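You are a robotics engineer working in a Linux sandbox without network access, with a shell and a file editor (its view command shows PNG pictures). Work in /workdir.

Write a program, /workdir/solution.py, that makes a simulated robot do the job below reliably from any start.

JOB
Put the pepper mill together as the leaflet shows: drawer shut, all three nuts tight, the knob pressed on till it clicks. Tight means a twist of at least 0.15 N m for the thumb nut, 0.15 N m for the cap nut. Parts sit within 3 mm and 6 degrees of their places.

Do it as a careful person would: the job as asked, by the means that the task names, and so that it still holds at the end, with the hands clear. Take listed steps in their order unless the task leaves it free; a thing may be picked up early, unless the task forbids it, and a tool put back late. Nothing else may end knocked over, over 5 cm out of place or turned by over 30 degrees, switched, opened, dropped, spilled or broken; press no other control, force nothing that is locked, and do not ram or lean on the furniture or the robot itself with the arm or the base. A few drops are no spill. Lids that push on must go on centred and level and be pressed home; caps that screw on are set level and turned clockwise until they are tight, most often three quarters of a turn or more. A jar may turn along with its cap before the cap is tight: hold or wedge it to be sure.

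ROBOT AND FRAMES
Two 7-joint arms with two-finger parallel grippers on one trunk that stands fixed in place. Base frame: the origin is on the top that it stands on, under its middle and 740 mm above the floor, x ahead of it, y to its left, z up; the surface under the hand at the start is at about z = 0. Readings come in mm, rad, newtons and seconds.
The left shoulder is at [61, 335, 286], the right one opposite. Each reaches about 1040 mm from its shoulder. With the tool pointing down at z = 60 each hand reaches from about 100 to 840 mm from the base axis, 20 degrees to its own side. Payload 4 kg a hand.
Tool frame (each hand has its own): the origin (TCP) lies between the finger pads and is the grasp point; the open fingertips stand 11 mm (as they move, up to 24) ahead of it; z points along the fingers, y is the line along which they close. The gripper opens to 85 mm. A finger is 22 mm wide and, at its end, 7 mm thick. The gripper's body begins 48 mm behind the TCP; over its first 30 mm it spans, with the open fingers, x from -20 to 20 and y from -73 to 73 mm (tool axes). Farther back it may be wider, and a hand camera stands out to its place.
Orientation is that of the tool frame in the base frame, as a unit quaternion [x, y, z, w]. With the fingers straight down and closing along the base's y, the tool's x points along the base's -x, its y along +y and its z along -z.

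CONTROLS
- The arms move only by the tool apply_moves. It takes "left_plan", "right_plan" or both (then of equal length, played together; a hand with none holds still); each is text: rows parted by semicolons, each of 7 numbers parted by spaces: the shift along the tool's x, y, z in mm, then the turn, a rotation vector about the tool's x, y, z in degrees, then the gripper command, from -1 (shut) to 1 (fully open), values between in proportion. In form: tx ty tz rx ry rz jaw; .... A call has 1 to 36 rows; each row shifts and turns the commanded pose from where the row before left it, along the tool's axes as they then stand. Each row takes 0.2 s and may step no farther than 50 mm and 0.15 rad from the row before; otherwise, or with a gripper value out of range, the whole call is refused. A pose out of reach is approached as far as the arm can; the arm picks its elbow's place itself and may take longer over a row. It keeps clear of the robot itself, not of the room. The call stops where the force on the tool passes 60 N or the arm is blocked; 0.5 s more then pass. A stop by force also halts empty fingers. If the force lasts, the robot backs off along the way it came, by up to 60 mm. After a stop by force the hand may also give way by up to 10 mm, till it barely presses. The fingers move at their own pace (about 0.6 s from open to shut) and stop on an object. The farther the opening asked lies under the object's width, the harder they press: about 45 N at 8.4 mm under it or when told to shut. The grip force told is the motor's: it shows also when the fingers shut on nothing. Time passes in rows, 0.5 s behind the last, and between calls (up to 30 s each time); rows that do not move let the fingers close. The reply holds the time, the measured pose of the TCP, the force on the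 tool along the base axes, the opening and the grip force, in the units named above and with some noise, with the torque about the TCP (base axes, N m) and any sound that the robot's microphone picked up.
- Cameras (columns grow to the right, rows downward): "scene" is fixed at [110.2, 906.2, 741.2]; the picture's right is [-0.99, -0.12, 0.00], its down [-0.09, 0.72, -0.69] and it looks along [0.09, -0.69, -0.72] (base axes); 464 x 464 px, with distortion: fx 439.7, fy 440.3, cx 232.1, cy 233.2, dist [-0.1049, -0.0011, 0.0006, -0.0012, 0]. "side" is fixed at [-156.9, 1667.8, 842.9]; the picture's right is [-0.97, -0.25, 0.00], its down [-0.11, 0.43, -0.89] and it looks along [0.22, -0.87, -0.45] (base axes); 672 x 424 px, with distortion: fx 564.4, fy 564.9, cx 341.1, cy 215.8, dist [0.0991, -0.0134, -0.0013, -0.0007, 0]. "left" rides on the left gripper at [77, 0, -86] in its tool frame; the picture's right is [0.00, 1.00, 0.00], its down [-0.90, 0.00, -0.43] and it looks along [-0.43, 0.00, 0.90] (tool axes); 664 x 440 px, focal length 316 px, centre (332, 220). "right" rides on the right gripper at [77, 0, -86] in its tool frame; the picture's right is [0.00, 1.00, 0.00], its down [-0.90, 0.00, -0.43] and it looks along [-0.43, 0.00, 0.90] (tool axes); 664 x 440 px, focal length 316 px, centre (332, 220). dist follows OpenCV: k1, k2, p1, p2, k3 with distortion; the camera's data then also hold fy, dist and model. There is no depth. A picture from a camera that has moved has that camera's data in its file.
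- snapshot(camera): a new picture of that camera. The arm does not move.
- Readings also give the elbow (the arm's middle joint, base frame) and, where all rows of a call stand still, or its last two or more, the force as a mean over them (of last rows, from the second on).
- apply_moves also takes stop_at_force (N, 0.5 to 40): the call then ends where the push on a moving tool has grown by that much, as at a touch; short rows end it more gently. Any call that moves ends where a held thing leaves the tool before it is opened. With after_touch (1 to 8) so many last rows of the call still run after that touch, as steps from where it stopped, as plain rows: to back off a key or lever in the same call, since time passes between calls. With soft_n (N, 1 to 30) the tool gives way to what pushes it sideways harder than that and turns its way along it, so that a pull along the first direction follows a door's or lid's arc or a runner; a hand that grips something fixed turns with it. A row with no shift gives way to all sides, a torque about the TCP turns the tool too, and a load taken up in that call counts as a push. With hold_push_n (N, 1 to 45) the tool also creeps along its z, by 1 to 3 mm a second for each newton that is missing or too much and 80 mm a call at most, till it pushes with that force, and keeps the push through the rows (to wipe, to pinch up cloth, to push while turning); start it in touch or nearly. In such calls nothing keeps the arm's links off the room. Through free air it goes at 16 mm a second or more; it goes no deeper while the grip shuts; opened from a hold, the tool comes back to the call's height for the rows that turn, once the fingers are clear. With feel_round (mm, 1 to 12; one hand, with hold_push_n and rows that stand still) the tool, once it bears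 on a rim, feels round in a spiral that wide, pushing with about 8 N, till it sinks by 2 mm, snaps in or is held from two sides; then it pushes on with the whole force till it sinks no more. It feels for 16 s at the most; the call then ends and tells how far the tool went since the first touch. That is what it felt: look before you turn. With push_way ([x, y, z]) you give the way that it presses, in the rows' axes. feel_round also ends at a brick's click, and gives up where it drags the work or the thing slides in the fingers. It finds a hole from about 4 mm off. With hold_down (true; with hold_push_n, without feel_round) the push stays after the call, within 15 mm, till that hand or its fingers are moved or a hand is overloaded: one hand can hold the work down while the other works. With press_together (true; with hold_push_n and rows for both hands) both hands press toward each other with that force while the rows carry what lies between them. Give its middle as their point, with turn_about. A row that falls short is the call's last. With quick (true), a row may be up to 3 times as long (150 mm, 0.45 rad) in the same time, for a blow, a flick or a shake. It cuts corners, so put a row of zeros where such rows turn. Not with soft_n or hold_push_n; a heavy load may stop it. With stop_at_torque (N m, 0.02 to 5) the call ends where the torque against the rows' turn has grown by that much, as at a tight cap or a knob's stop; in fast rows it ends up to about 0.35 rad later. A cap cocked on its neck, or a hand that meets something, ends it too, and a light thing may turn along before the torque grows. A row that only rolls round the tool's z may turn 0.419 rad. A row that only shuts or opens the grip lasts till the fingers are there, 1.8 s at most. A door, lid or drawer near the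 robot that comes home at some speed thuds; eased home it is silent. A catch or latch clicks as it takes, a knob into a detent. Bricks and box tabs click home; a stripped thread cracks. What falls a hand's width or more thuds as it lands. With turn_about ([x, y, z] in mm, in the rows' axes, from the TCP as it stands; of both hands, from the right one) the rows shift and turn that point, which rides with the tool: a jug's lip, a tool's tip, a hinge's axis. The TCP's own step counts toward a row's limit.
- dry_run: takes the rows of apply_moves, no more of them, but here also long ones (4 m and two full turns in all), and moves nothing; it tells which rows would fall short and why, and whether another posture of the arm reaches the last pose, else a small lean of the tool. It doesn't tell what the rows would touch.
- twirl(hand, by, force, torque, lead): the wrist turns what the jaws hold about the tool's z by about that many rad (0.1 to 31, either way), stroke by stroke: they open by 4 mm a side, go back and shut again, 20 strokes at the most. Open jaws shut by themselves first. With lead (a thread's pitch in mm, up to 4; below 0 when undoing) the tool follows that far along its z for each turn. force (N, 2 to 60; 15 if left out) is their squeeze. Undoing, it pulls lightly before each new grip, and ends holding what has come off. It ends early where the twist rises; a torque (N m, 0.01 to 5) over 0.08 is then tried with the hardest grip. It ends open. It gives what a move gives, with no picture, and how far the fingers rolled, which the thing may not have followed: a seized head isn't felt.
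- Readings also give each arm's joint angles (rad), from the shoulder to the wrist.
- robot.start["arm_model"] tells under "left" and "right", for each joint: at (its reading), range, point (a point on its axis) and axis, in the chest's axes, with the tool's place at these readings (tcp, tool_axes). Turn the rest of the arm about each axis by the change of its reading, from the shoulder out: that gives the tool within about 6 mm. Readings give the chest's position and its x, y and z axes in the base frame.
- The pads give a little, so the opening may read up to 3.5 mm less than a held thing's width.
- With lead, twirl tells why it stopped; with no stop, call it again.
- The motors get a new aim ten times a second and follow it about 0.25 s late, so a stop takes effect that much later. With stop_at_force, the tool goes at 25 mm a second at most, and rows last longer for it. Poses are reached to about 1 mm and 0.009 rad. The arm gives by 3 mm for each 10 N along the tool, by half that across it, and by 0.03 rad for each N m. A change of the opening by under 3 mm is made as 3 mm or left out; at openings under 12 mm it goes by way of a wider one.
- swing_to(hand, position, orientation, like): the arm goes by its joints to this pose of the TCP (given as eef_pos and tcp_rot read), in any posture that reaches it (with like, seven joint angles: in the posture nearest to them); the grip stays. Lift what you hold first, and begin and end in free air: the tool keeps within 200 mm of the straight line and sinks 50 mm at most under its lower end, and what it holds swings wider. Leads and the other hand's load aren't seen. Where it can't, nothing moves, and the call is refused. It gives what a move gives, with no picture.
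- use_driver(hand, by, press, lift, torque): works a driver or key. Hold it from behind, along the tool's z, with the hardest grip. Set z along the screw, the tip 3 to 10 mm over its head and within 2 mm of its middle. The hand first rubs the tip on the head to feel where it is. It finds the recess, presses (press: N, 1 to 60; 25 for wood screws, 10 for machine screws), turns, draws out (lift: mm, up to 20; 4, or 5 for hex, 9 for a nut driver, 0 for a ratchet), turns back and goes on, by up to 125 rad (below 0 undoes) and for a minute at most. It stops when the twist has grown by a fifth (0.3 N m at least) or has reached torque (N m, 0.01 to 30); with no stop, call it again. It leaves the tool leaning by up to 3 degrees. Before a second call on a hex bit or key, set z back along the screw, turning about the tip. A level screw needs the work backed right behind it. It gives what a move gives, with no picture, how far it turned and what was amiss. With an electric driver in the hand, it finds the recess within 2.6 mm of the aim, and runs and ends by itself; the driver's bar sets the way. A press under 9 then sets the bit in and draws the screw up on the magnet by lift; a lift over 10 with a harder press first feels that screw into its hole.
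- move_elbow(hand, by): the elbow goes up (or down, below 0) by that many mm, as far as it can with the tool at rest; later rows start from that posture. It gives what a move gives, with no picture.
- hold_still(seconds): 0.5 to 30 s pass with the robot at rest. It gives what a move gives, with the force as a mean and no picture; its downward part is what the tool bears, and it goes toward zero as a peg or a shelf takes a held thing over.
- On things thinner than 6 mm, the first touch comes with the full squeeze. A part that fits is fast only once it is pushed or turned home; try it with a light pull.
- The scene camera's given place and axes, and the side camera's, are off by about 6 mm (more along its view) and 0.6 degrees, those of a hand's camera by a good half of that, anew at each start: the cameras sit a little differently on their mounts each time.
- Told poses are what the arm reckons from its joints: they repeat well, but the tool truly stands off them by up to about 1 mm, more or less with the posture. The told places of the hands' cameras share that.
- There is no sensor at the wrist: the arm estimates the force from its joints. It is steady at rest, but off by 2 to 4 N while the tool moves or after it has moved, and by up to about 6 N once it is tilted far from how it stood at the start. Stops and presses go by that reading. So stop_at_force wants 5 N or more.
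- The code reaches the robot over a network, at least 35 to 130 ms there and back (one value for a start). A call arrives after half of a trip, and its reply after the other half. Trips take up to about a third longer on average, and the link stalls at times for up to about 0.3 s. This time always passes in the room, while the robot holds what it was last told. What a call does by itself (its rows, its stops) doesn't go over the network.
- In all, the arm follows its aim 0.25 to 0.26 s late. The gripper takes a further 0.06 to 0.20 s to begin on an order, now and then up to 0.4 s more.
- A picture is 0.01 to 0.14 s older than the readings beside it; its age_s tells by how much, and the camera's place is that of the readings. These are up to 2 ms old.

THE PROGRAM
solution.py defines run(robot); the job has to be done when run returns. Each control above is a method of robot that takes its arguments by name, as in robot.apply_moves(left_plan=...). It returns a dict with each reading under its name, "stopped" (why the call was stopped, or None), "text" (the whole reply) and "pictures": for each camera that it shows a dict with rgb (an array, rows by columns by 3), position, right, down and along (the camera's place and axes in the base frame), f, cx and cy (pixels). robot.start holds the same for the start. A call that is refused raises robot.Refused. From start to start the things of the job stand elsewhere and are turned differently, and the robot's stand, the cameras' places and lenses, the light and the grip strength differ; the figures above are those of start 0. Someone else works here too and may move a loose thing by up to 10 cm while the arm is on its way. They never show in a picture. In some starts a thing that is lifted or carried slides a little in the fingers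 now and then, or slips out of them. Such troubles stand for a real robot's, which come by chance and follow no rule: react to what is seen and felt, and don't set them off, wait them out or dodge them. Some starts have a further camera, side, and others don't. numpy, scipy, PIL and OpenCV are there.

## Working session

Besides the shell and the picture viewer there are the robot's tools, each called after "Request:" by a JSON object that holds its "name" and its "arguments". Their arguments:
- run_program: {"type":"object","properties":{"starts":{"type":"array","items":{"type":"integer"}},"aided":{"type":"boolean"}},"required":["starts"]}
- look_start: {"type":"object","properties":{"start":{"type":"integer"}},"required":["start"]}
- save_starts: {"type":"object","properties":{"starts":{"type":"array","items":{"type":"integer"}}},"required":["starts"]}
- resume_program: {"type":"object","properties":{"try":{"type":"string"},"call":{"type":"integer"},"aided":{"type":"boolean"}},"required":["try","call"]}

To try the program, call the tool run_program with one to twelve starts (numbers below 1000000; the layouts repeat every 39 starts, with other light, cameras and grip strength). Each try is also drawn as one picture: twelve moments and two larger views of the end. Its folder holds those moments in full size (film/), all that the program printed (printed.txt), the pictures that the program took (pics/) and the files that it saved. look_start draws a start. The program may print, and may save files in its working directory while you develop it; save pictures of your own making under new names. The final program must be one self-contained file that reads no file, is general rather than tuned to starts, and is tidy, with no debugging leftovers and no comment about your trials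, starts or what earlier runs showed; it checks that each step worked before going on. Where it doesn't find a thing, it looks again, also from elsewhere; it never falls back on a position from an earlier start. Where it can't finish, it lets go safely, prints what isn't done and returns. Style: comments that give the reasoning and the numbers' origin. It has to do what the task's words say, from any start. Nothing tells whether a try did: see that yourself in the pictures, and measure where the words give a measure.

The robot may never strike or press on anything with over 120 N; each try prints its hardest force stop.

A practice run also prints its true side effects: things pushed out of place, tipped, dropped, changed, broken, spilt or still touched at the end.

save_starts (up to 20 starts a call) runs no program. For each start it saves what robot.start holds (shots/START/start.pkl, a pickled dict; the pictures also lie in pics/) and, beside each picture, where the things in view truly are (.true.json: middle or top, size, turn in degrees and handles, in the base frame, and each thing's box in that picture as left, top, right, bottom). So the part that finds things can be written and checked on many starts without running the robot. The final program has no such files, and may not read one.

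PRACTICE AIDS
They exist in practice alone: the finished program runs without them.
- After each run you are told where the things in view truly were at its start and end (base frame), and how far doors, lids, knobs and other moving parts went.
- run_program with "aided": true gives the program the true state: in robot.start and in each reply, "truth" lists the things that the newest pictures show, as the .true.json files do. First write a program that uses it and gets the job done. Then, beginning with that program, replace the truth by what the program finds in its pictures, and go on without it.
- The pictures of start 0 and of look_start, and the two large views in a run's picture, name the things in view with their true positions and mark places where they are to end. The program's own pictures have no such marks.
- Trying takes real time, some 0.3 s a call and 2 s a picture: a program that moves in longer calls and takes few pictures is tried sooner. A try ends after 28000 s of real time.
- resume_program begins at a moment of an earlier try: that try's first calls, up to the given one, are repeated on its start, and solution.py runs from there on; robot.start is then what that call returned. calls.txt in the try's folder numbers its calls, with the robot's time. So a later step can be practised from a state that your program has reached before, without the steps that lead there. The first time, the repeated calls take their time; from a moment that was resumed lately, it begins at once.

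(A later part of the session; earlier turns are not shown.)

```bash
cd /workdir && cat src/60_find.py src/70_handle.py
```

```text
# ----------------------------------------------------------------------------
# Looking for things, and keeping track of them
# ----------------------------------------------------------------------------

# Places to look from: mm from the shoulder, height, and tilt of the tool.
LOOKOUTS = [(330, 420, 25), (480, 330, 15), (330, 300, 0), (600, 260, 15)]


def first_look(room):
    """Finds the leaflet, and with it the wall. Till then each arm keeps to the bearing on which it already lies."""
    bearings, views = [], []
    for hand in room.hands:
        out = (hand.tool[:3, 3] - hand.arm.shoulder)[:2]
        bearings.append(heading(out))
        hand.line(pose(hand.outward(heading(out), min(norm(out), 330), 440)[:3, 3], hand.aim[:3, :3]))
    for inward in (0, 25):
        for hand, bearing in zip(room.hands, bearings):
            hand.travel(hand.outward(bearing - inward * np.sign(hand.arm.shoulder[1]), 330, 450, 40))
            views.append(hand.look())
        room.leaflet = find_leaflet(room, views)
        if room.leaflet is not None:
            for view in views:
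                spot(room, view, [p for p in room.parts.values() if not p.found])
            return
    raise Trouble("the leaflet is not to be seen")


def sightlines(room, camera, points):
    """How well a camera sees each point of the table, from 0 to 1."""
    eye, local = camera[:3, 3], carry(inv(camera), points)
    pixels, far = project(local), norm(local)
    # Rows from 270 on hold the fingers. At 700 mm a nut is down to 10 pixels.
    seen = (local[:, 2] > 50) & ((pixels > 25) & (pixels < (FRAME[0] - 25, 270))).all(1) & (eye[2] > 0.55 * far)
    way = points[seen, None] + (eye - points[seen])[:, None] * np.linspace(0.03, 0.7, 10)[:, None]
    gaps = [room.from_furniture(way)] + [from_part(way, p) for p in room.resting() if p.shape.high[0] > 30]
    seen[seen] = np.min(gaps, 0).min(1) > 8
    return seen * np.clip((700 - far) / 300, 0, 1)


def search(room):
    """Looks from one place after another, always where most is still unseen, till every part is found."""
    missing = [p for p in room.parts.values() if not p.found]
    if not missing:
        return
    # The work is laid out before the leaflet; what was moved or dropped lies near where it was.
    layout = block(np.arange(-640, 180, 30), np.arange(-690, 691, 30), [12])
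    grid = carry(room.leaflet, layout)
    anywhere = 1 / (1 + norm((layout[:, :2] + (200, 0)) / (330, 560)) ** 8)
    likely = {p: anywhere if p.pose is None else 1 / (1 + (norm(grid[:, :2] - p.pose[:2, 3]) / 120) ** 4)
              for p in missing}
    lookouts = []
    for hand in room.hands:
        tools = [hand.outward(bearing, *place) for bearing in range(-140, 141, 20) for place in LOOKOUTS]
        lookouts += [(hand, T, q) for T, q, gap in zip(tools, *hand.rate(tools, gripper_balls(85))) if gap > 15]
    unseen = np.ones(len(grid))
    for _ in range(24):
        wanted = unseen * sum(likely[p] / likely[p].sum() for p in missing)
        sights = [sightlines(room, T @ MOUNT, grid) for _, T, _ in lookouts]
        best = np.argmax([s @ wanted / (5 + hand.effort(q)) for s, (hand, _, q) in zip(sights, lookouts)])
        hand, T, _ = lookouts.pop(best)
        hand.go(T)
        hand.fingers(85)
        spot(room, hand.look(), missing)
        unseen *= 1 - 0.85 * sights[best]
        missing = [p for p in missing if not p.found]
        if not missing:
            return
    raise Trouble("not found: " + ", ".join(p.name for p in missing))


def screens(room, view, part):
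    """The shapes that may stand between a camera and a part."""
    near = [(p.shape, p.pose) for p in room.resting([part]) if norm(p.pose[:2, 3] - part.pose[:2, 3]) < 170]
    return near + [(h.load.shape, view.tool @ h.held) for h in room.hands if h.name == view.hand and h.load]


def sight_loose(room, view, part):
    """Takes a part's place on the table anew from a close picture, and that of any neighbour that was moved."""
    turns = part.symmetry or 20 < lean(part.pose) < 175
    T, share = fit(part.shape, part.pose, [view], (6, 6, 0, 0, 0, 6 * bool(turns)), (12, 8, 5, 3, 2),
                   screens(room, view, part))
    part.found = share > 0.4
    if part.found:
        part.pose = T
    spot(room, view, [p for p in room.parts.values() if p.seat is None and not (p is part and p.found)])
    if not part.found:
        raise Trouble(f"the {part.name} is not where it was")


def sight_case(room, view):
    """Takes the case's place anew, as it slides at a light push, and that of the shaft's top, which has play."""
    case, shaft = room.case, room.parts["shaft"]
    T, share = fit(case.shape, case.pose, [view], (5, 5, 0, 0, 0, 3), (14, 8, 5, 3, 2), screens(room, view, case))
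    if share < 0.45:
        case.found = False
        spot(room, view, [case])
        raise Trouble("the case is not where it was")
    room.set_case(T)
    if shaft.seat is not None and room.parts["cap nut"].seat is None:
        T, share = fit(shaft.shape, shaft.pose, [view], (0.3, 0.3, 0, 0, 0, 0), (3, 2), screens(room, view, shaft),
                       only=lambda points: points[:, 2] > SQUARE_TOP - SHAFT_FOOT + 2)
        if share > 0.6:
            room.set_seat(shaft, inv(case.pose) @ T)


def sight_load(hand, view):
    """Measures how a part sits in the fingers; whether that is as it was taken, within a little."""
    part, tool = hand.load, view.tool
    # The pads centre it and keep it square to them: it can only slide and turn in their plane.
    T, share = fit(part.shape, tool @ hand.held, [view], (2, 0.5, 0.2, 0.3, 0.3, 0.5), (5, 3, 2), axes=tool[:3, :3])
    pivot = shift(z=tip_ahead(hand.opening) - 6)
    starts = [tool @ shift(x, 0, z) @ pivot @ turn(Y, angle) @ inv(pivot) @ hand.held
              for x, z in ((0, 0), (0, 4), (-4, 2), (4, 2)) for angle in (0, -12, 12)]
    loose, best = max((fit(part.shape, start, [view], (4, 0.5, 4, 0.3, 10, 0.5), (6, 3, 2), axes=tool[:3, :3])
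                       for start in starts[:1 if share > 0.75 else None]), key=lambda found: found[1])
    moved = step_of(inv(T) @ loose)
    slid = best > share + 0.12 and (norm(moved[:3]) > 1.5 or norm(moved[3:]) > 0.05)
    hand.held = inv(tool) @ (loose if slid else T)
    return not slid


def sight_fitted(room, view, part, freedom=(1, 1, 4, 3, 3, 0)):
    """A fitted part's pose in the case's frame, as the picture shows it."""
    T, share = fit(part.shape, part.pose, [view], freedom, others=screens(room, view, part),
                   axes=room.case.pose[:3, :3])
    return inv(room.case.pose) @ T if share > 0.3 else None


def sight_crank(room, view):
    """The crank's heading on the case. Till the cap nut is tight its end hangs by up to 5 degrees."""
    crank = room.parts["crank"]
    for turns in ([0], range(10, 360, 10)):
        T, share = max((fit(crank.shape, crank.pose @ turn(Z, angle), [view], (0.3, 0.3, 0.3, 0, 3, 6),
                            others=screens(room, view, crank), axes=(crank.pose @ turn(Z, angle))[:3, :3])
                        for angle in turns), key=lambda found: found[1])
        if share > 0.55:
            return yaw_of(inv(room.case.pose) @ T)
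    raise Trouble("the crank does not show")


def calibrate(room, hand):
    """Finds how a hand's camera sits on it: seen from all sides, the case must stay in one place."""
    case, views = room.case, []
    x, y = case.pose[:2, 3]
    bearing = heading((x, y) - hand.arm.shoulder[:2])
    tools = [tool_down((x, y, z), bearing + roll) for roll, z in ((-135, 170), (-45, 220), (45, 170), (135, 220))]
    first, last = hand.effort(hand.arm.solve(tools[::3])[0])
    for tool in tools if first < last else tools[::-1]:
        hand.go(tool)
        hand.fingers(85)
        views.append(hand.look())
    T, shares = fit_mount(case.shape, case.pose, views, (16, 10, 6, 4, 3, 2, 2))
    if len(shares) < 4 or min(shares) < 0.6:
        room.mounts[hand.name], case.found = MOUNT.copy(), False
        raise Trouble("the case did not show in one place from all sides")
    room.set_case(T)


# ----------------------------------------------------------------------------
# Taking parts up and putting them down
# ----------------------------------------------------------------------------

FAR, NEAR = 100.0, 40.0  # mm back along the fingers from which a part is looked at before it is gripped
SPARE = 16.0             # the fingers come down this much wider than the part

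Grasp = namedtuple("Grasp", "tool width")  # the tool's pose in the part's frame


def fitting_grasps(part):
    """The grips from straight above with which a part can be put into the mill."""
    point, width, across = part.holds[0]
    yaws = np.arange(0, 360, 15) if across is None else heading(across) + np.array([-90, 90])
    if part.name == "drawer":  # with the camera over it, the drawer would hide the case
        yaws = yaws[:1]
    return [Grasp(tool_down((*point[:2], part.tips), yaw) @ shift(z=-tip_ahead(width)), width) for yaw in yaws]


def any_grasps(part):
    """All grips with level pads on a part as it stands or lies, each with the tool's tilt."""
    for point, width, across in part.holds:
        line = np.cross(Z, part.pose[:3, 2]) if across is None else part.pose[:3, :3] @ across
        if abs(line[2]) > 0.3:
            continue
        yaws = np.arange(0, 360, 20) if norm(line) < 0.3 else heading(line) + np.array([-90, 90])
        for yaw, tilt in itertools.product(yaws, (0, 15, -15, 30, -30, -40, 45, 60, 70)):
            for aside, deep in ((0, 5), (0, 2.5), (7 * np.sign(tilt), 5), (7 * np.sign(tilt), 1.5)):
                tool = tool_down(carry(part.pose, point), yaw, tilt) @ shift(aside, 0, deep - tip_ahead(width))
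                yield Grasp(inv(part.pose) @ tool, width), tilt


def reach_in(hand, part, tools, width, but=()):
    """What each pose of the fingers round a part costs, in seconds; endless where they can't get in."""
    balls = gripper_balls(min(width + SPARE, 85))
    rated = [hand.rate(np.array(tools) @ shift(z=-back), balls, [part, *but]) for back in (0, 20, NEAR)]
    Q, gaps = rated[-1][0], np.min([gaps for _, gaps in rated], 0)
    # A tight fit between neighbours, and a wrist wound far round, are worth some seconds to avoid.
    return np.where(gaps > 0.5, hand.effort(Q) + np.abs(Q[:, 6]) + 0.5 * np.maximum(15 - gaps, 0), np.inf)


def rate_grasps(hand, part, grasps):
    tools, widths = (np.array(c) for c in zip(*grasps))
    costs = hand.room.whim(len(grasps))
    for width in set(widths):
        same = widths == width
        body = gripper_balls(width)
        body = body[body[:, 3] > 10]  # all but the fingers' ends must keep off the part itself, too
        gaps = [(from_part(carry(part.pose @ tool, body[:, :3]), part) - body[:, 3]).min() for tool in tools[same]]
        costs[same] += np.where(np.array(gaps) > -8, reach_in(hand, part, part.pose @ tools[same], width), np.inf)
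    return costs


def take(room, hand, part, grasp):
    """Looks at a part twice on the way in, grips it and lifts it."""
    def at(back):
        return part.pose @ grasp.tool @ shift(z=-back)

    hand.back_out()
    hand.fingers(grasp.width + SPARE)
    backs = (FAR, NEAR) if hand.rate(at(FAR), hand.carried())[1][0] > 5 else (NEAR,)
    hand.go(at(backs[0]))
    for back in backs:
        planned = at(0)
        sight_loose(room, hand.look(at(back)), part)
        if norm((inv(planned) @ at(0))[:3, 3]) > 15 or lean(inv(planned) @ at(0)) > 10 \
                or abs(yaw_of(inv(planned) @ at(0))) > 20 or np.isinf(rate_grasps(hand, part, [grasp])[0]):
            raise Trouble(f"the {part.name} or a neighbour of it has been moved")
    hand.line(at(NEAR - 5))
    hand.way_out = at(NEAR)[:3, 3]
    if not hand.line(at(0), 4, stop_at_force=10):
        raise Trouble(f"the fingers met something on their way to the {part.name}")
    hand.fingers(0)
    if not -4.5 < hand.opening - grasp.width < 2:
        hand.fingers(grasp.width + SPARE)
        part.found = False
        raise Trouble(f"the fingers did not close on the {part.name} as they should")
    hand.load, hand.gripped = part, hand.opening
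    # The pads have centred the part between them; along the other two axes it is where it stood.
    off = (inv(hand.tool) @ at(0))[:3, 3]
    hand.held = shift(off[0], 0, off[2]) @ inv(grasp.tool)
    hand.back_out()


def let_go(hand, spare=SPARE):
    part, hand.load = hand.load, None
    part.pose = hand.tool @ hand.held
    hand.fingers(hand.gripped + spare)


def on_table(part, T):
    """The pose raised or lowered till the part's lowest point is on the table."""
    return shift(z=-carry(T, part.shape.hull)[:, 2].min()) @ T


def put_down(room, hand, T):
    """Sets the load on the table in that pose, by touch."""
    part = hand.load
    hand.go(T @ inv(hand.held) @ shift(z=-NEAR))
    sight_load(hand, hand.look())
    hand.line(shift(z=10) @ T @ inv(hand.held), 10)
    hand.line(shift(z=-2) @ T @ inv(hand.held), 1.5, stop_at_force=6)
    let_go(hand)
    part.pose = T
    hand.back_out()
    sight_loose(room, hand.look(), part)


def from_table_edge(room, points):
    """How far within the stretch of table that is proven by what stands or stood on it."""
    room.proven = np.r_[room.proven, [p.pose[:2, 3] for p in room.resting()]]
    feet = [(0, 0)] + [hand.arm.shoulder[:2] for hand in room.hands]
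    ends = carry(room.leaflet, [(0, LEAFLET_HALF, 0), (0, -LEAFLET_HALF, 0)])[:, :2]
    hull = cv2.convexHull(np.r_[room.proven, feet, ends].astype(np.float32))
    return np.array([cv2.pointPolygonTest(hull, (float(x), float(y)), True) for x, y, _ in points])


# In the case's frame: its foot, and the lane before it in which the drawer and the fingers on its knob come in.
FOOT = np.array([-62, -62, -99]), np.array([62, 62, 999])
LANE = np.array([-49, -196, -99]), np.array([49, -62, 999])


def elbow_room(room, part, points):
    """Free mm round points where a part might be set down, the mill's own place kept free too."""
    gaps = [from_part(points, p) - 15 * (p is room.case) for p in room.resting([part])]
    if room.berth is not None:
        local = carry(inv(room.berth), points)
        gaps += [from_box(local, *FOOT) - 30] + [from_box(local, *LANE)] * (part.name != "drawer")
    return np.min(gaps + [room.from_furniture(points) - 10], 0)


def free_places(room, part, attitude, near, takers):
    """Poses on the table, leaning as the attitude does, from which the part can be taken again; and their costs.

    takers: the pairs of a hand and a grip that it is meant for; without a grip, easy reach is enough.
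    """
    attitude = on_table(part, pose(axes=attitude[:3, :3]) @ pose(-part.shape.middle))
    grid = block(np.arange(50, 700, 25), np.arange(-600, 601, 25), [5])
    least = (part.shape.high - part.shape.middle)[:2].min()
    grid = grid[(elbow_room(room, part, grid) > least + 18) & (from_table_edge(room, grid) > least - 15)]
    poses = np.reshape([standing(x, y, yaw) @ attitude for x, y, _ in grid for yaw in range(0, 360, 30)], (-1, 4, 4))
    corners = block(*np.linspace(part.shape.low, part.shape.high, 3).T)
    gaps = elbow_room(room, part, corners @ poses[:, :3, :3].transpose(0, 2, 1) + poses[:, None, :3, 3]).min(1)
    costs = norm(poses[:, :2, 3] - near[:2]) / 50 + 0.15 * np.maximum(50 - gaps, 0) + room.whim(len(poses))
    easy = {hand: np.abs(norm(poses[:, :2, 3] - hand.arm.shoulder[:2]) - 490) < 190 for hand, _ in takers}
    order = [k for k in np.argsort(costs) if gaps[k] > 18 and any(near_enough[k] for near_enough in easy.values())]
    poses, costs = poses[order[:1200]], costs[order[:1200]]
    if len(poses) and takers[0][1] is not None:
        costs += np.min([reach_in(hand, part, poses @ grasp.tool, grasp.width) for hand, grasp in takers], 0) / 2
    return poses[np.isfinite(costs)], costs[np.isfinite(costs)]


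def place_for(hand, part, grasp, poses, costs):
    """The best of these poses to which the hand can bring the part in that grip, if any."""
    costs = costs + reach_in(hand, part, poses @ grasp.tool, grasp.width)
    return poses[costs.argmin()] if np.isfinite(costs).any() else None


def ranked_grasps(room, part):
    """Hand, grip and tilt for each way to take a part that is open, the best first."""
    grasps, tilts = zip(*any_grasps(part))
    costs = np.array([rate_grasps(hand, part, grasps) for hand in room.hands]) + np.abs(tilts) / 6
    order = zip(*np.unravel_index(np.argsort(costs, None, kind="stable"), costs.shape))
    return [(room.hands[h], grasps[k], tilts[k]) for h, k in order if np.isfinite(costs[h, k])]


def restage(room, part, takers=(), neighbours=True):
    """Moves a part to a free place where the takers can get at it; one that lies is turned up on the way."""
    rest = min([UPRIGHT, *part.rests], key=lambda r: abs(r.tipped - lean(part.pose)))
    if rest is not UPRIGHT or not takers:
        takers = [(hand, None) for hand in dict(takers) or room.hands]
    for hand, grasp, tilt in ranked_grasps(room, part):
        for after in {tilt + rest.back, tilt - rest.back}:
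            attitude = tool_down((0, 0, 0), 0, after) @ inv(grasp.tool)
            if -45 < after < 78 and abs(lean(attitude) - rest.tipped + rest.back) < 6:
                T = place_for(hand, part, grasp, *free_places(room, part, attitude, part.pose[:3, 3], takers))
                if T is not None:
                    take(room, hand, part, grasp)
                    return put_down(room, hand, T)
    loose = [p for p in room.resting([part, room.case, *room.fitted()]) if norm((p.pose - part.pose)[:3, 3]) < 180]
    if not (neighbours and loose):
        raise Trouble(f"no way to move the {part.name}")
    restage(room, loose[np.argmin([norm((p.pose - part.pose)[:3, 3]) for p in loose] + 20 * room.whim(len(loose)))],
            neighbours=False)


def unload(room, hand):
    """Sets down what a hand still holds after a miss, to take it afresh."""
    part = hand.load
    hand.back_out()
    now = hand.aim @ hand.held
    rest = min([UPRIGHT, *part.rests], key=lambda r: lean(now @ turn(r.axis, -r.tipped)))
    places = free_places(room, part, turn(rest.axis, rest.tipped), now[:3, 3], [(hand, None)])
    T = place_for(hand, part, Grasp(inv(hand.held), hand.gripped), *places)
    put_down(room, hand, part.pose if T is None else T)


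def fetch(room, part, goals):
    """Takes a part in a grip that can fit it. goals(held) gives the part's poses at the mill, one of which must do."""
    mill = [room.case, *room.fitted()]
    for _ in range(4):
        grasps = fitting_grasps(part)
        there = np.array([[reach_in(hand, part, [T @ g.tool for T in goals(inv(g.tool))], g.width, mill).min()
                           for g in grasps[:2]] * (len(grasps) // len(grasps[:2])) for hand in room.hands])
        if np.isinf(there).all():
            raise Trouble(f"no hand reaches the place of the {part.name}")
        costs = there / 4 + [rate_grasps(hand, part, grasps) for hand in room.hands]
        if lean(part.pose) < 20 and np.isfinite(costs.min()):
            h, k = np.unravel_index(costs.argmin(), costs.shape)
            take(room, room.hands[h], part, grasps[k])
            return room.hands[h]
        restage(room, part, [(room.hands[h], grasps[k]) for h, k in np.argwhere(np.isfinite(there))
                             if part.symmetry or k % 6 == 0])
    raise Trouble(f"the {part.name} can't be got into a grip that fits it")
```

```bash
cd /workdir && cat src/80_steps.py src/90_run.py
```

```text
# ----------------------------------------------------------------------------
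# Where the mill is built, and how the two hands share it
# ----------------------------------------------------------------------------

DRAWER_OUT = 106.0  # mm from home at which the drawer's back is just clear of the case's foot
CAGE = 26.0         # an opening that leaves the crank's 20 mm end a little play


def drawer_at(room, out, up):
    return room.case.pose @ shift(0, -out, up) @ room.parts["drawer"].goal


def turning_grip(hand, part, T):
    """The tool's pose round a nut. Strokes go half a turn clockwise, so the wrist starts wound the other way."""
    yaw = heading(T[:3, 3] - hand.arm.shoulder) + 75
    return tool_down(T[:3, 3] + part.tips * Z, yaw) @ shift(z=-tip_ahead(part.holds[0].width))


def sweep(hand, part):
    """The postures of an arm that rolls its hand all round over a nut's place; None if it can't."""
    Q, usable = hand.arm.solve(turning_grip(hand, part, hand.room.case.pose @ part.goal), spare=0.06)
    Q = np.repeat(Q, 25, 0)
    Q[:, 6] = np.linspace(-3, 3, 25)
    mill = [hand.room.case, *hand.room.fitted()]
    return Q if usable[0] and hand.room.clearance(hand, Q, gripper_balls(34), mill).min() > 5 else None


def turners(room, nut):
    """The hands that can turn a nut, the better first. Turning swings the elbow some 200 mm to either side."""
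    ranked = []
    for hand in room.hands:
        Q = sweep(hand, nut)
        if Q is not None:
            points = hand.arm.chain(Q[:1])[0][0]
            wall, reach = from_leaflet(points[3], room.leaflet), norm(points[6, :2] - points[0, :2])
            if wall > 250:
                ranked.append((max(350 - wall, 0) + abs(reach - 450) / 2, hand.name, hand))
    return [hand for *_, hand in sorted(ranked)]


def crank_plan(room, first=0.0):
    """Who turns the cap nut, the crank's heading on the case meanwhile, and the other tool's pose on the crank."""
    cap, crank = room.parts["cap nut"], room.parts["crank"]
    grips = [shift(CRANK_REACH) @ turn(Z, aside) @ tool_down((-4, 0, -2), 180, tilt) @ shift(z=-tip_ahead(CAGE))
             for tilt in (80, 72, 88) for aside in (0, 20, -20)]
    ways = list(itertools.product(first + np.arange(-180, 180, 15), grips))
    tools = np.array([room.case.pose @ crank.goal @ turn(Z, yaw) @ grip for yaw, grip in ways])
    for turner in turners(room, cap):
        holder, balls = room.other(turner), gripper_balls(CAGE + 20)
        rated = [holder.rate(tools @ shift(z=-back), balls, [room.case, *room.fitted()]) for back in (0, NEAR)]
        centres, radii = holder.arm.balls(rated[0][0], gripper_balls(CAGE))
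        apart = (from_balls(centres, *turner.arm.balls(sweep(turner, cap), gripper_balls(34))) - radii).min(1)
        gap = np.min([apart, rated[0][1], rated[1][1]], 0)
        cost = [abs(yaw - first) + 30 * (yaw != first) for yaw, _ in ways] + 3 * np.maximum(15 - gap, 0)
        if gap.max() > 4:
            return turner, *ways[np.where(gap > 4, cost, np.inf).argmin()]
    return None


def in_the_way(room, T):
    """The loose parts in the drawer's lane before that pose of the case, or too close to be taken once it is there."""
    parts = []
    for part in room.resting([room.case]):
        points = carry(inv(T) @ part.pose, part.shape.sparse)
        if (part.name != "drawer" and from_box(points, *LANE).min() < 12
                or T is not room.case.pose and from_box(points, *FOOT).min() < (45 if part.symmetry else 25)):
            parts.append(part)
    return parts


def workable(room, T):
    """Whether every step can be done with the case in that pose."""
    case, drawer = room.case, room.parts["drawer"]
    grasp = fitting_grasps(drawer)[0]
    if room.from_furniture(carry(T, block((-55, 0, 55), (-196, -130, -62, 0, 62), (10, 60)))).min() < 20:
        return False
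    with room.supposing({case: T, **dict.fromkeys(in_the_way(room, T))}):
        tools = [drawer_at(room, out, up) @ grasp.tool for out, up in ((DRAWER_OUT, 0), (0, 0), (-DRAWER_OUT, 132))]
        return (any(np.isfinite(reach_in(hand, drawer, tools, grasp.width, [case])).all() for hand in room.hands)
                and all(turners(room, room.parts[f"thumb nut {k}"]) for k in (1, 2)) and crank_plan(room) is not None)


def berths(room):
    """Poses of the case in which the mill can be built, from the least work to get it there to the most."""
    here = room.case.pose
    places = np.r_[[here[:3, 3]], block(np.arange(150, 520, 30), np.arange(-240, 241, 30), [0])]
    stretch = np.max([np.abs(norm(places[:, :2] - hand.arm.shoulder[:2]) - 480) for hand in room.hands], 0)
    free = room.from_furniture(places)
    usable = (stretch < 195) & (free > 85) & (from_table_edge(room, places) > 50)
    cramped = np.maximum(stretch - 150, 0) / 12 + np.maximum(120 - free, 0) / 20
    options = [(cramped[0] + 4 * len(in_the_way(room, here)), here)] if stretch[0] < 205 else []
    for k, yaw in itertools.product(np.flatnonzero(usable), range(-180, 180, 30)):
        T = standing(*places[k, :2], yaw_of(here) + yaw)
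        work = 8 + cramped[k] + norm(places[k] - here[:3, 3]) / 100 + abs(yaw) / 90 + 4 * len(in_the_way(room, T))
        options.append((work + room.whim(1)[0] / 4, T))
    return (T for _, T in sorted(options, key=lambda option: option[0]) if workable(room, T))


def case_carrier(room, T):
    """A hand and a grip that can take the case where it stands and set it down in that pose."""
    with room.supposing(dict.fromkeys(in_the_way(room, T))):
        for hand, grasp, _ in ranked_grasps(room, room.case):
            if np.isfinite(reach_in(hand, room.case, [T @ grasp.tool], grasp.width)[0]):
                return hand, grasp
    return None


def make_room(room):
    """Brings the case to where both hands can work on it, if it isn't there, and clears the drawer's lane."""
    for _ in range(10):
        if room.berth is None or np.abs(room.berth - room.case.pose)[:3].sum() < 20 \
                and abs(yaw_of(inv(room.berth) @ room.case.pose)) < 10:
            room.berth = next((T for T in berths(room) if T is room.case.pose or case_carrier(room, T)), None)
        if room.berth is None:
            break
        parts = in_the_way(room, room.berth)
        if parts:
            restage(room, parts[room.chance.integers(len(parts))])
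        elif room.berth is room.case.pose:
            return
        else:
            T, room.berth = room.berth, None
            carrier = case_carrier(room, T)
            if carrier:
                take(room, carrier[0], room.case, carrier[1])
                put_down(room, carrier[0], T)
    raise Trouble("no place where the drawer can go into the case")


# ----------------------------------------------------------------------------
# The leaflet's steps. Each can be run again after a miss and goes on from where things stand.
# ----------------------------------------------------------------------------

# Where to try next when a part catches on an edge: rings 0.7 mm apart, which is about the parts' play.
PECKS = [radius * np.array([np.cos(angle), np.sin(angle), 0])
         for radius, count in ((0.7, 5), (1.4, 8), (2.1, 8)) for angle in np.arange(count) * 2 * np.pi / count]


def sight_work(room, hand, place=None):
    """One picture shows both the case and the load, so that the camera's own error drops out between them."""
    view = hand.look(place)
    sits = sight_load(hand, view)
    sight_case(room, view)
    if not sits:
        raise Trouble(f"the {hand.load.name} has slid in the fingers")


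def come_off(part, why):
    part.seat, part.found, part.done = None, False, False
    return Trouble(f"the {part.name} {why}")


def slide_drawer(room):
    drawer = room.parts["drawer"]
    if drawer.seat is None:
        make_room(room)
        hand = fetch(room, drawer, lambda held: [drawer_at(room, DRAWER_OUT, 0)])

        def at(out, up):
            return drawer_at(room, out, up) @ inv(hand.held)

        hand.go(at(-DRAWER_OUT, 132))  # from before the case its camera sees too little of it
        sight_work(room, hand)
        hand.go(at(DRAWER_OUT, 75))
        hand.line(at(DRAWER_OUT, 2.5), 15)  # the opening is 7 mm higher than the drawer's body, 2.7 than its front
        if not sight_load(hand, hand.look()):
            raise Trouble("the drawer has slid in the fingers")
        try:
            if not hand.line(at(40, 2.5), 3, stop_at_force=7):
                raise Trouble("the drawer has caught")
            sight_case(room, hand.look())
        except Trouble:
            hand.line(at(DRAWER_OUT, 2.5), 10)
            raise
        hand.line(at(10, 1), 6)
        hand.line(at(-1, 1), 2)
        let_go(hand)
        room.set_seat(drawer, drawer.goal)
        hand.way_out, room.berth = hand.aim[:3, 3] + 60 * Z, None
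    shut_drawer(room)


def shut_drawer(room):
    """Looks whether the drawer is home, and if it isn't, pushes it there by its knob."""
    drawer, mill = room.parts["drawer"], [room.case, *room.fitted()]
    grasp = fitting_grasps(drawer)[0]
    hand = min(room.hands, key=lambda h: reach_in(h, drawer, [drawer.pose @ grasp.tool], grasp.width, mill)[0])
    drawer.done = False
    for _ in range(3):
        hand.go(drawer.pose @ grasp.tool @ shift(z=-60))
        hand.fingers(60)
        view = hand.look()
        sight_case(room, view)
        seat = sight_fitted(room, view, drawer, (0, 8, 0, 0, 0, 0))
        if seat is None:
            raise come_off(drawer, "is not in the case")
        room.set_seat(drawer, seat)
        if drawer.goal[1, 3] - seat[1, 3] < 1.2:
            drawer.done = True
            return
        hand.fingers(grasp.width + SPARE)
        hand.line(drawer.pose @ grasp.tool, 4, stop_at_force=10)
        hand.fingers(0)
        hand.line(drawer_at(room, -1.5, 0) @ grasp.tool, 2)
        hand.fingers(grasp.width + SPARE)
    raise Trouble("the drawer does not shut")


def lower(hand, goal, within):
    """Lowers the load toward a pose by touch, trying beside where it catches; how high over it that ends."""
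    centre = aside = np.zeros(3)
    lowest, pecks = np.inf, None
    for count in range(26):
        # The crank's square has 7 degrees of play, so its tries are also turned a little.
        twist = 4 * ((count + 1) % 3 - 1) if hand.load.name == "crank" else 0
        tool = pose(aside) @ goal @ turn(Z, twist) @ inv(hand.held)
        hand.line(shift(z=hand.aim[2, 3] - tool[2, 3] + (4 if count else -3)) @ tool)
        hand.line(shift(z=-3) @ tool, 1.2, stop_at_force=6)
        height = hand.tool[2, 3] - tool[2, 3]
        if height < within:
            return height
        if height < lowest - 2.5:  # past one edge and on the next
            lowest, centre, pecks = height, aside, itertools.cycle(PECKS)
        aside = centre + next(pecks)
    raise Trouble(f"the {hand.load.name} catches {height:.0f} mm over its place")


def bring(room, part, seat, within=2.5):
    """Fetches a part and lowers it on the mill. seat() is its pose on the case, by the latest picture."""
    def goals(held):  # a round part is so turned that the fingers close across the line of the posts
        spins = [0] if part.symmetry == 360 else np.array([0, 180]) - (0 if part.symmetry else yaw_of(inv(held)))
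        return [room.case.pose @ seat() @ turn(Z, spin) for spin in spins]

    hand = fetch(room, part, goals)
    k = reach_in(hand, part, goals(hand.held) @ inv(hand.held), hand.gripped, [room.case, *room.fitted()]).argmin()

    def at(height):
        T = goals(hand.held)[k]
        return shift(z=height - T[2, 3]) @ T @ inv(hand.held)

    top = max(carry(p.pose, p.shape.hull)[:, 2].max() for p in [room.case, *room.fitted()])
    hand.go(at(top + 20))
    sight_work(room, hand)
    sight_work(room, hand, at(part.ledges[0] + 8))
    return hand, lower(hand, goals(hand.held)[k], within)


def leave(room, hand, seat):
    """Lets go of a part on the mill and looks whether it stays as it should."""
    part = hand.load
    let_go(hand, 10)
    room.set_seat(part, seat)
    hand.back_out()
    view = hand.look()
    sight_case(room, view)
    seen = sight_fitted(room, view, part)
    if seen is None or norm((inv(seat) @ seen)[:3, 3]) > 3 or lean(seen) > 8:
        raise come_off(part, "does not sit as it should")


def on_shaft(room, part, yaw=0.0):
    """A part's place on the case, but centred on the shaft's top as that stands."""
    return standing(*room.parts["shaft"].seat[:2, 3], yaw, part.goal[2, 3])


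def stack(room, name):
    """The parts that are simply set in or on: ring burr, shaft, hopper, bridge and spacer."""
    part = room.parts[name]

    def seat():
        return on_shaft(room, part) if SHAFT_TOP in part.ledges else part.goal

    if part.seat is None:
        leave(room, bring(room, part, seat)[0], seat())
    part.done = True


def start_nut(room, nut):
    def seat():
        return on_shaft(room, nut) if SHAFT_TOP in nut.ledges else nut.goal

    if nut.seat is None:
        hand, height = bring(room, nut, seat, RUN_DOWN + 2.5)
        leave(room, hand, shift(z=height) @ seat())


def screw_down(room, hand, nut, short=0.0):
    """Turns a nut down till it is tight, or till it is so many mm short of its seat."""
    tight = False
    for _ in range(8):
        hand.go(turning_grip(hand, nut, nut.pose) @ shift(z=-30))
        hand.fingers(34)
        view = hand.look()
        sight_case(room, view)
        seen = sight_fitted(room, view, nut, (0.2, 0.2, 4, 0, 0, 0))
        if seen is None:
            raise come_off(nut, "is not on its thread")
        room.set_seat(nut, shift(z=seen[2, 3] - nut.seat[2, 3]) @ nut.seat)
        left = seen[2, 3] - nut.goal[2, 3]
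        if short and (tight or left < short + 0.4) or tight and left < 2:
            nut.done = not short
            return
        if not hand.line(turning_grip(hand, nut, nut.pose), 4, stop_at_force=10):
            raise Trouble(f"the fingers met something on their way to the {nut.name}")
        reply = hand.call("twirl", hand=hand.name, by=min(2 * np.pi * (left - short), 31.0) if short else 31.0,
                          force=20, torque=TIGHT, lead=1.0)
        hand.aim, hand.asked, tight = hand.tool, hand.opening, bool(reply["stopped"])
    raise Trouble(f"the {nut.name} does not go down")


TIGHT = 0.35


def thumb_nuts(room):
    """The bridge rocks on the hopper's rim, so the first nut is only drawn tight when the second is down too."""
    first, second = room.parts["thumb nut 1"], room.parts["thumb nut 2"]
    for nut, short in ((first, 0.6), (second, 0), (first, 0)):
        if not nut.done:
            start_nut(room, nut)
            hands = turners(room, nut)
            if not hands:
                raise Trouble(f"no hand has room to turn the {nut.name}")
            screw_down(room, hands[0], nut, short)


def set_square(room, hand, yaw):
    """Feels for the flats of the shaft's square and turns them to that heading on the case."""
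    def at(angle, back=0.0):
        place = carry(room.parts["shaft"].pose, (0, 0, SQUARE_FOOT + 2.5 - SHAFT_FOOT))
        return tool_down(place, angle) @ shift(z=-tip_ahead(8) - back)

    middle = angle = heading(room.case.pose[:3, 3] - hand.arm.shoulder)
    guesses, misfit = middle + np.arange(-45, 45), np.zeros(90)
    hand.go(at(angle, NEAR))
    hand.fingers(20)
    sight_case(room, hand.look())
    for _ in range(8):
        if not hand.line(at(angle), 5, stop_at_force=10):
            raise Trouble("the fingers met something on their way to the shaft")
        hand.fingers(0)
        if hand.opening < 7.5:  # across the flats, within 4 degrees
            hand.line(at(angle + wrap(yaw_of(room.case.pose) + yaw - angle, 90)))
            return hand.fingers(20)
        off = np.radians(guesses - angle)
        misfit = misfit / 2 + (7 * (np.abs(np.cos(off)) + np.abs(np.sin(off))) - hand.opening) ** 2
        angle = guesses[misfit.argmin()]
        hand.fingers(20)
    raise Trouble("the flats of the shaft's square are not to be felt")


def planned(room, first=0.0):
    plan = crank_plan(room, first)
    if plan is None:
        raise Trouble("the hands have no room to hold the crank and turn the cap nut")
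    return plan


def fit_crank(room):
    crank = room.parts["crank"]
    if crank.seat is None:
        hand, yaw, _ = planned(room)
        set_square(room, hand, yaw)
        leave(room, bring(room, crank, lambda: on_shaft(room, crank, yaw))[0], on_shaft(room, crank, yaw))
    crank.done = True


def turn_crank(room, hand, wanted):
    """Looks at the crank and turns it by its hub to the heading wanted(present heading)."""
    crank = room.parts["crank"]
    for _ in range(6):
        # Rolling by rows swings the elbow out, so the way is made in parts, each about the arm's own bearing.
        by = np.clip(wrap(wanted(yaw_of(crank.seat)) - yaw_of(crank.seat)), -70, 70)
        bearing = heading(crank.pose[:3, 3] - hand.arm.shoulder)
        grasp = min(fitting_grasps(crank), key=lambda g: abs(wrap(yaw_of(crank.pose @ g.tool) + by / 2 - bearing)))
        hand.go(crank.pose @ grasp.tool @ shift(z=-NEAR - 10))
        hand.fingers(50)
        view = hand.look()
        sight_case(room, view)
        before, now = yaw_of(crank.seat), sight_crank(room, view)
        room.set_seat(crank, on_shaft(room, crank, now))
        by = np.clip(wrap(wanted(now) - now), -70, 70)
        if abs(by) < 2:
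            return
        if abs(wrap(now - before)) < 15 and hand.line(crank.pose @ grasp.tool, 5, stop_at_force=10):
            hand.fingers(grasp.width - 4)
            hand.line(crank.pose @ turn(Z, by) @ grasp.tool)
            hand.fingers(40)
    raise Trouble("the crank does not turn")


def fit_cap(room):
    """The shaft would turn along with the cap nut, so the other hand's fingers stand round the crank's end."""
    cap, crank = room.parts["cap nut"], room.parts["crank"]
    if cap.done:
        return
    start_nut(room, cap)
    turn_crank(room, planned(room)[0], lambda now: planned(room, now)[1])
    turner, _, grip = planned(room, yaw_of(crank.seat))
    holder = room.other(turner)
    holder.go(crank.pose @ grip @ shift(z=-NEAR))
    holder.fingers(CAGE + 20)
    if not holder.line(crank.pose @ grip, 4, stop_at_force=10):
        raise Trouble("the fingers met something on their way to the crank's end")
    holder.fingers(CAGE)
    holder.stays = True
    try:
        screw_down(room, turner, cap)
    finally:
        turner.park()
        holder.fingers(CAGE + 20)
        holder.back_out()
        holder.stays = False


def fit_knob(room):
    """The crank is first laid along the bridge, as the leaflet draws it."""
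    knob, crank = room.parts["knob"], room.parts["crank"]

    def seat():
        return crank.seat @ inv(crank.goal) @ knob.goal

    if knob.done:
        return
    turn_crank(room, planned(room)[0], lambda now: 0.0)
    hand, _ = bring(room, knob, seat, 10)
    hand.press(30, 15)  # push fits take 24 N at the most
    leave(room, hand, seat())
    knob.done = True


def attempt(room, step, *arguments, tries=8):
    """Runs a step. After a miss the hands set down what they hold, lost parts are sought, and it runs again."""
    for room.misses in range(tries):
        try:
            for hand in room.hands:
                if hand.load:
                    unload(room, hand)
            if room.leaflet is not None:
                search(room)
            return step(room, *arguments)
        except Trouble as trouble:
            print(f"{step.__name__}: {trouble}")
    raise Trouble("giving up")


def build(room):
    attempt(room, first_look, tries=2)
    attempt(room, make_room)
    for hand in room.hands:
        attempt(room, calibrate, hand)
    attempt(room, slide_drawer)
    for name in ("ring burr", "shaft", "hopper", "bridge"):
        attempt(room, stack, name)
    attempt(room, thumb_nuts)
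    attempt(room, stack, "spacer")
    for step in (fit_crank, fit_cap, fit_knob, shut_drawer):
        attempt(room, step)


def run(robot):
    room = Room(robot)
    try:
        build(room)
    except Trouble:
        print("Not done:", ", ".join(p.name for p in room.parts.values() if not p.done and p is not room.case))
    for hand in room.hands:
        try:
            hand.park()
        except Trouble as trouble:
            print(trouble)
```

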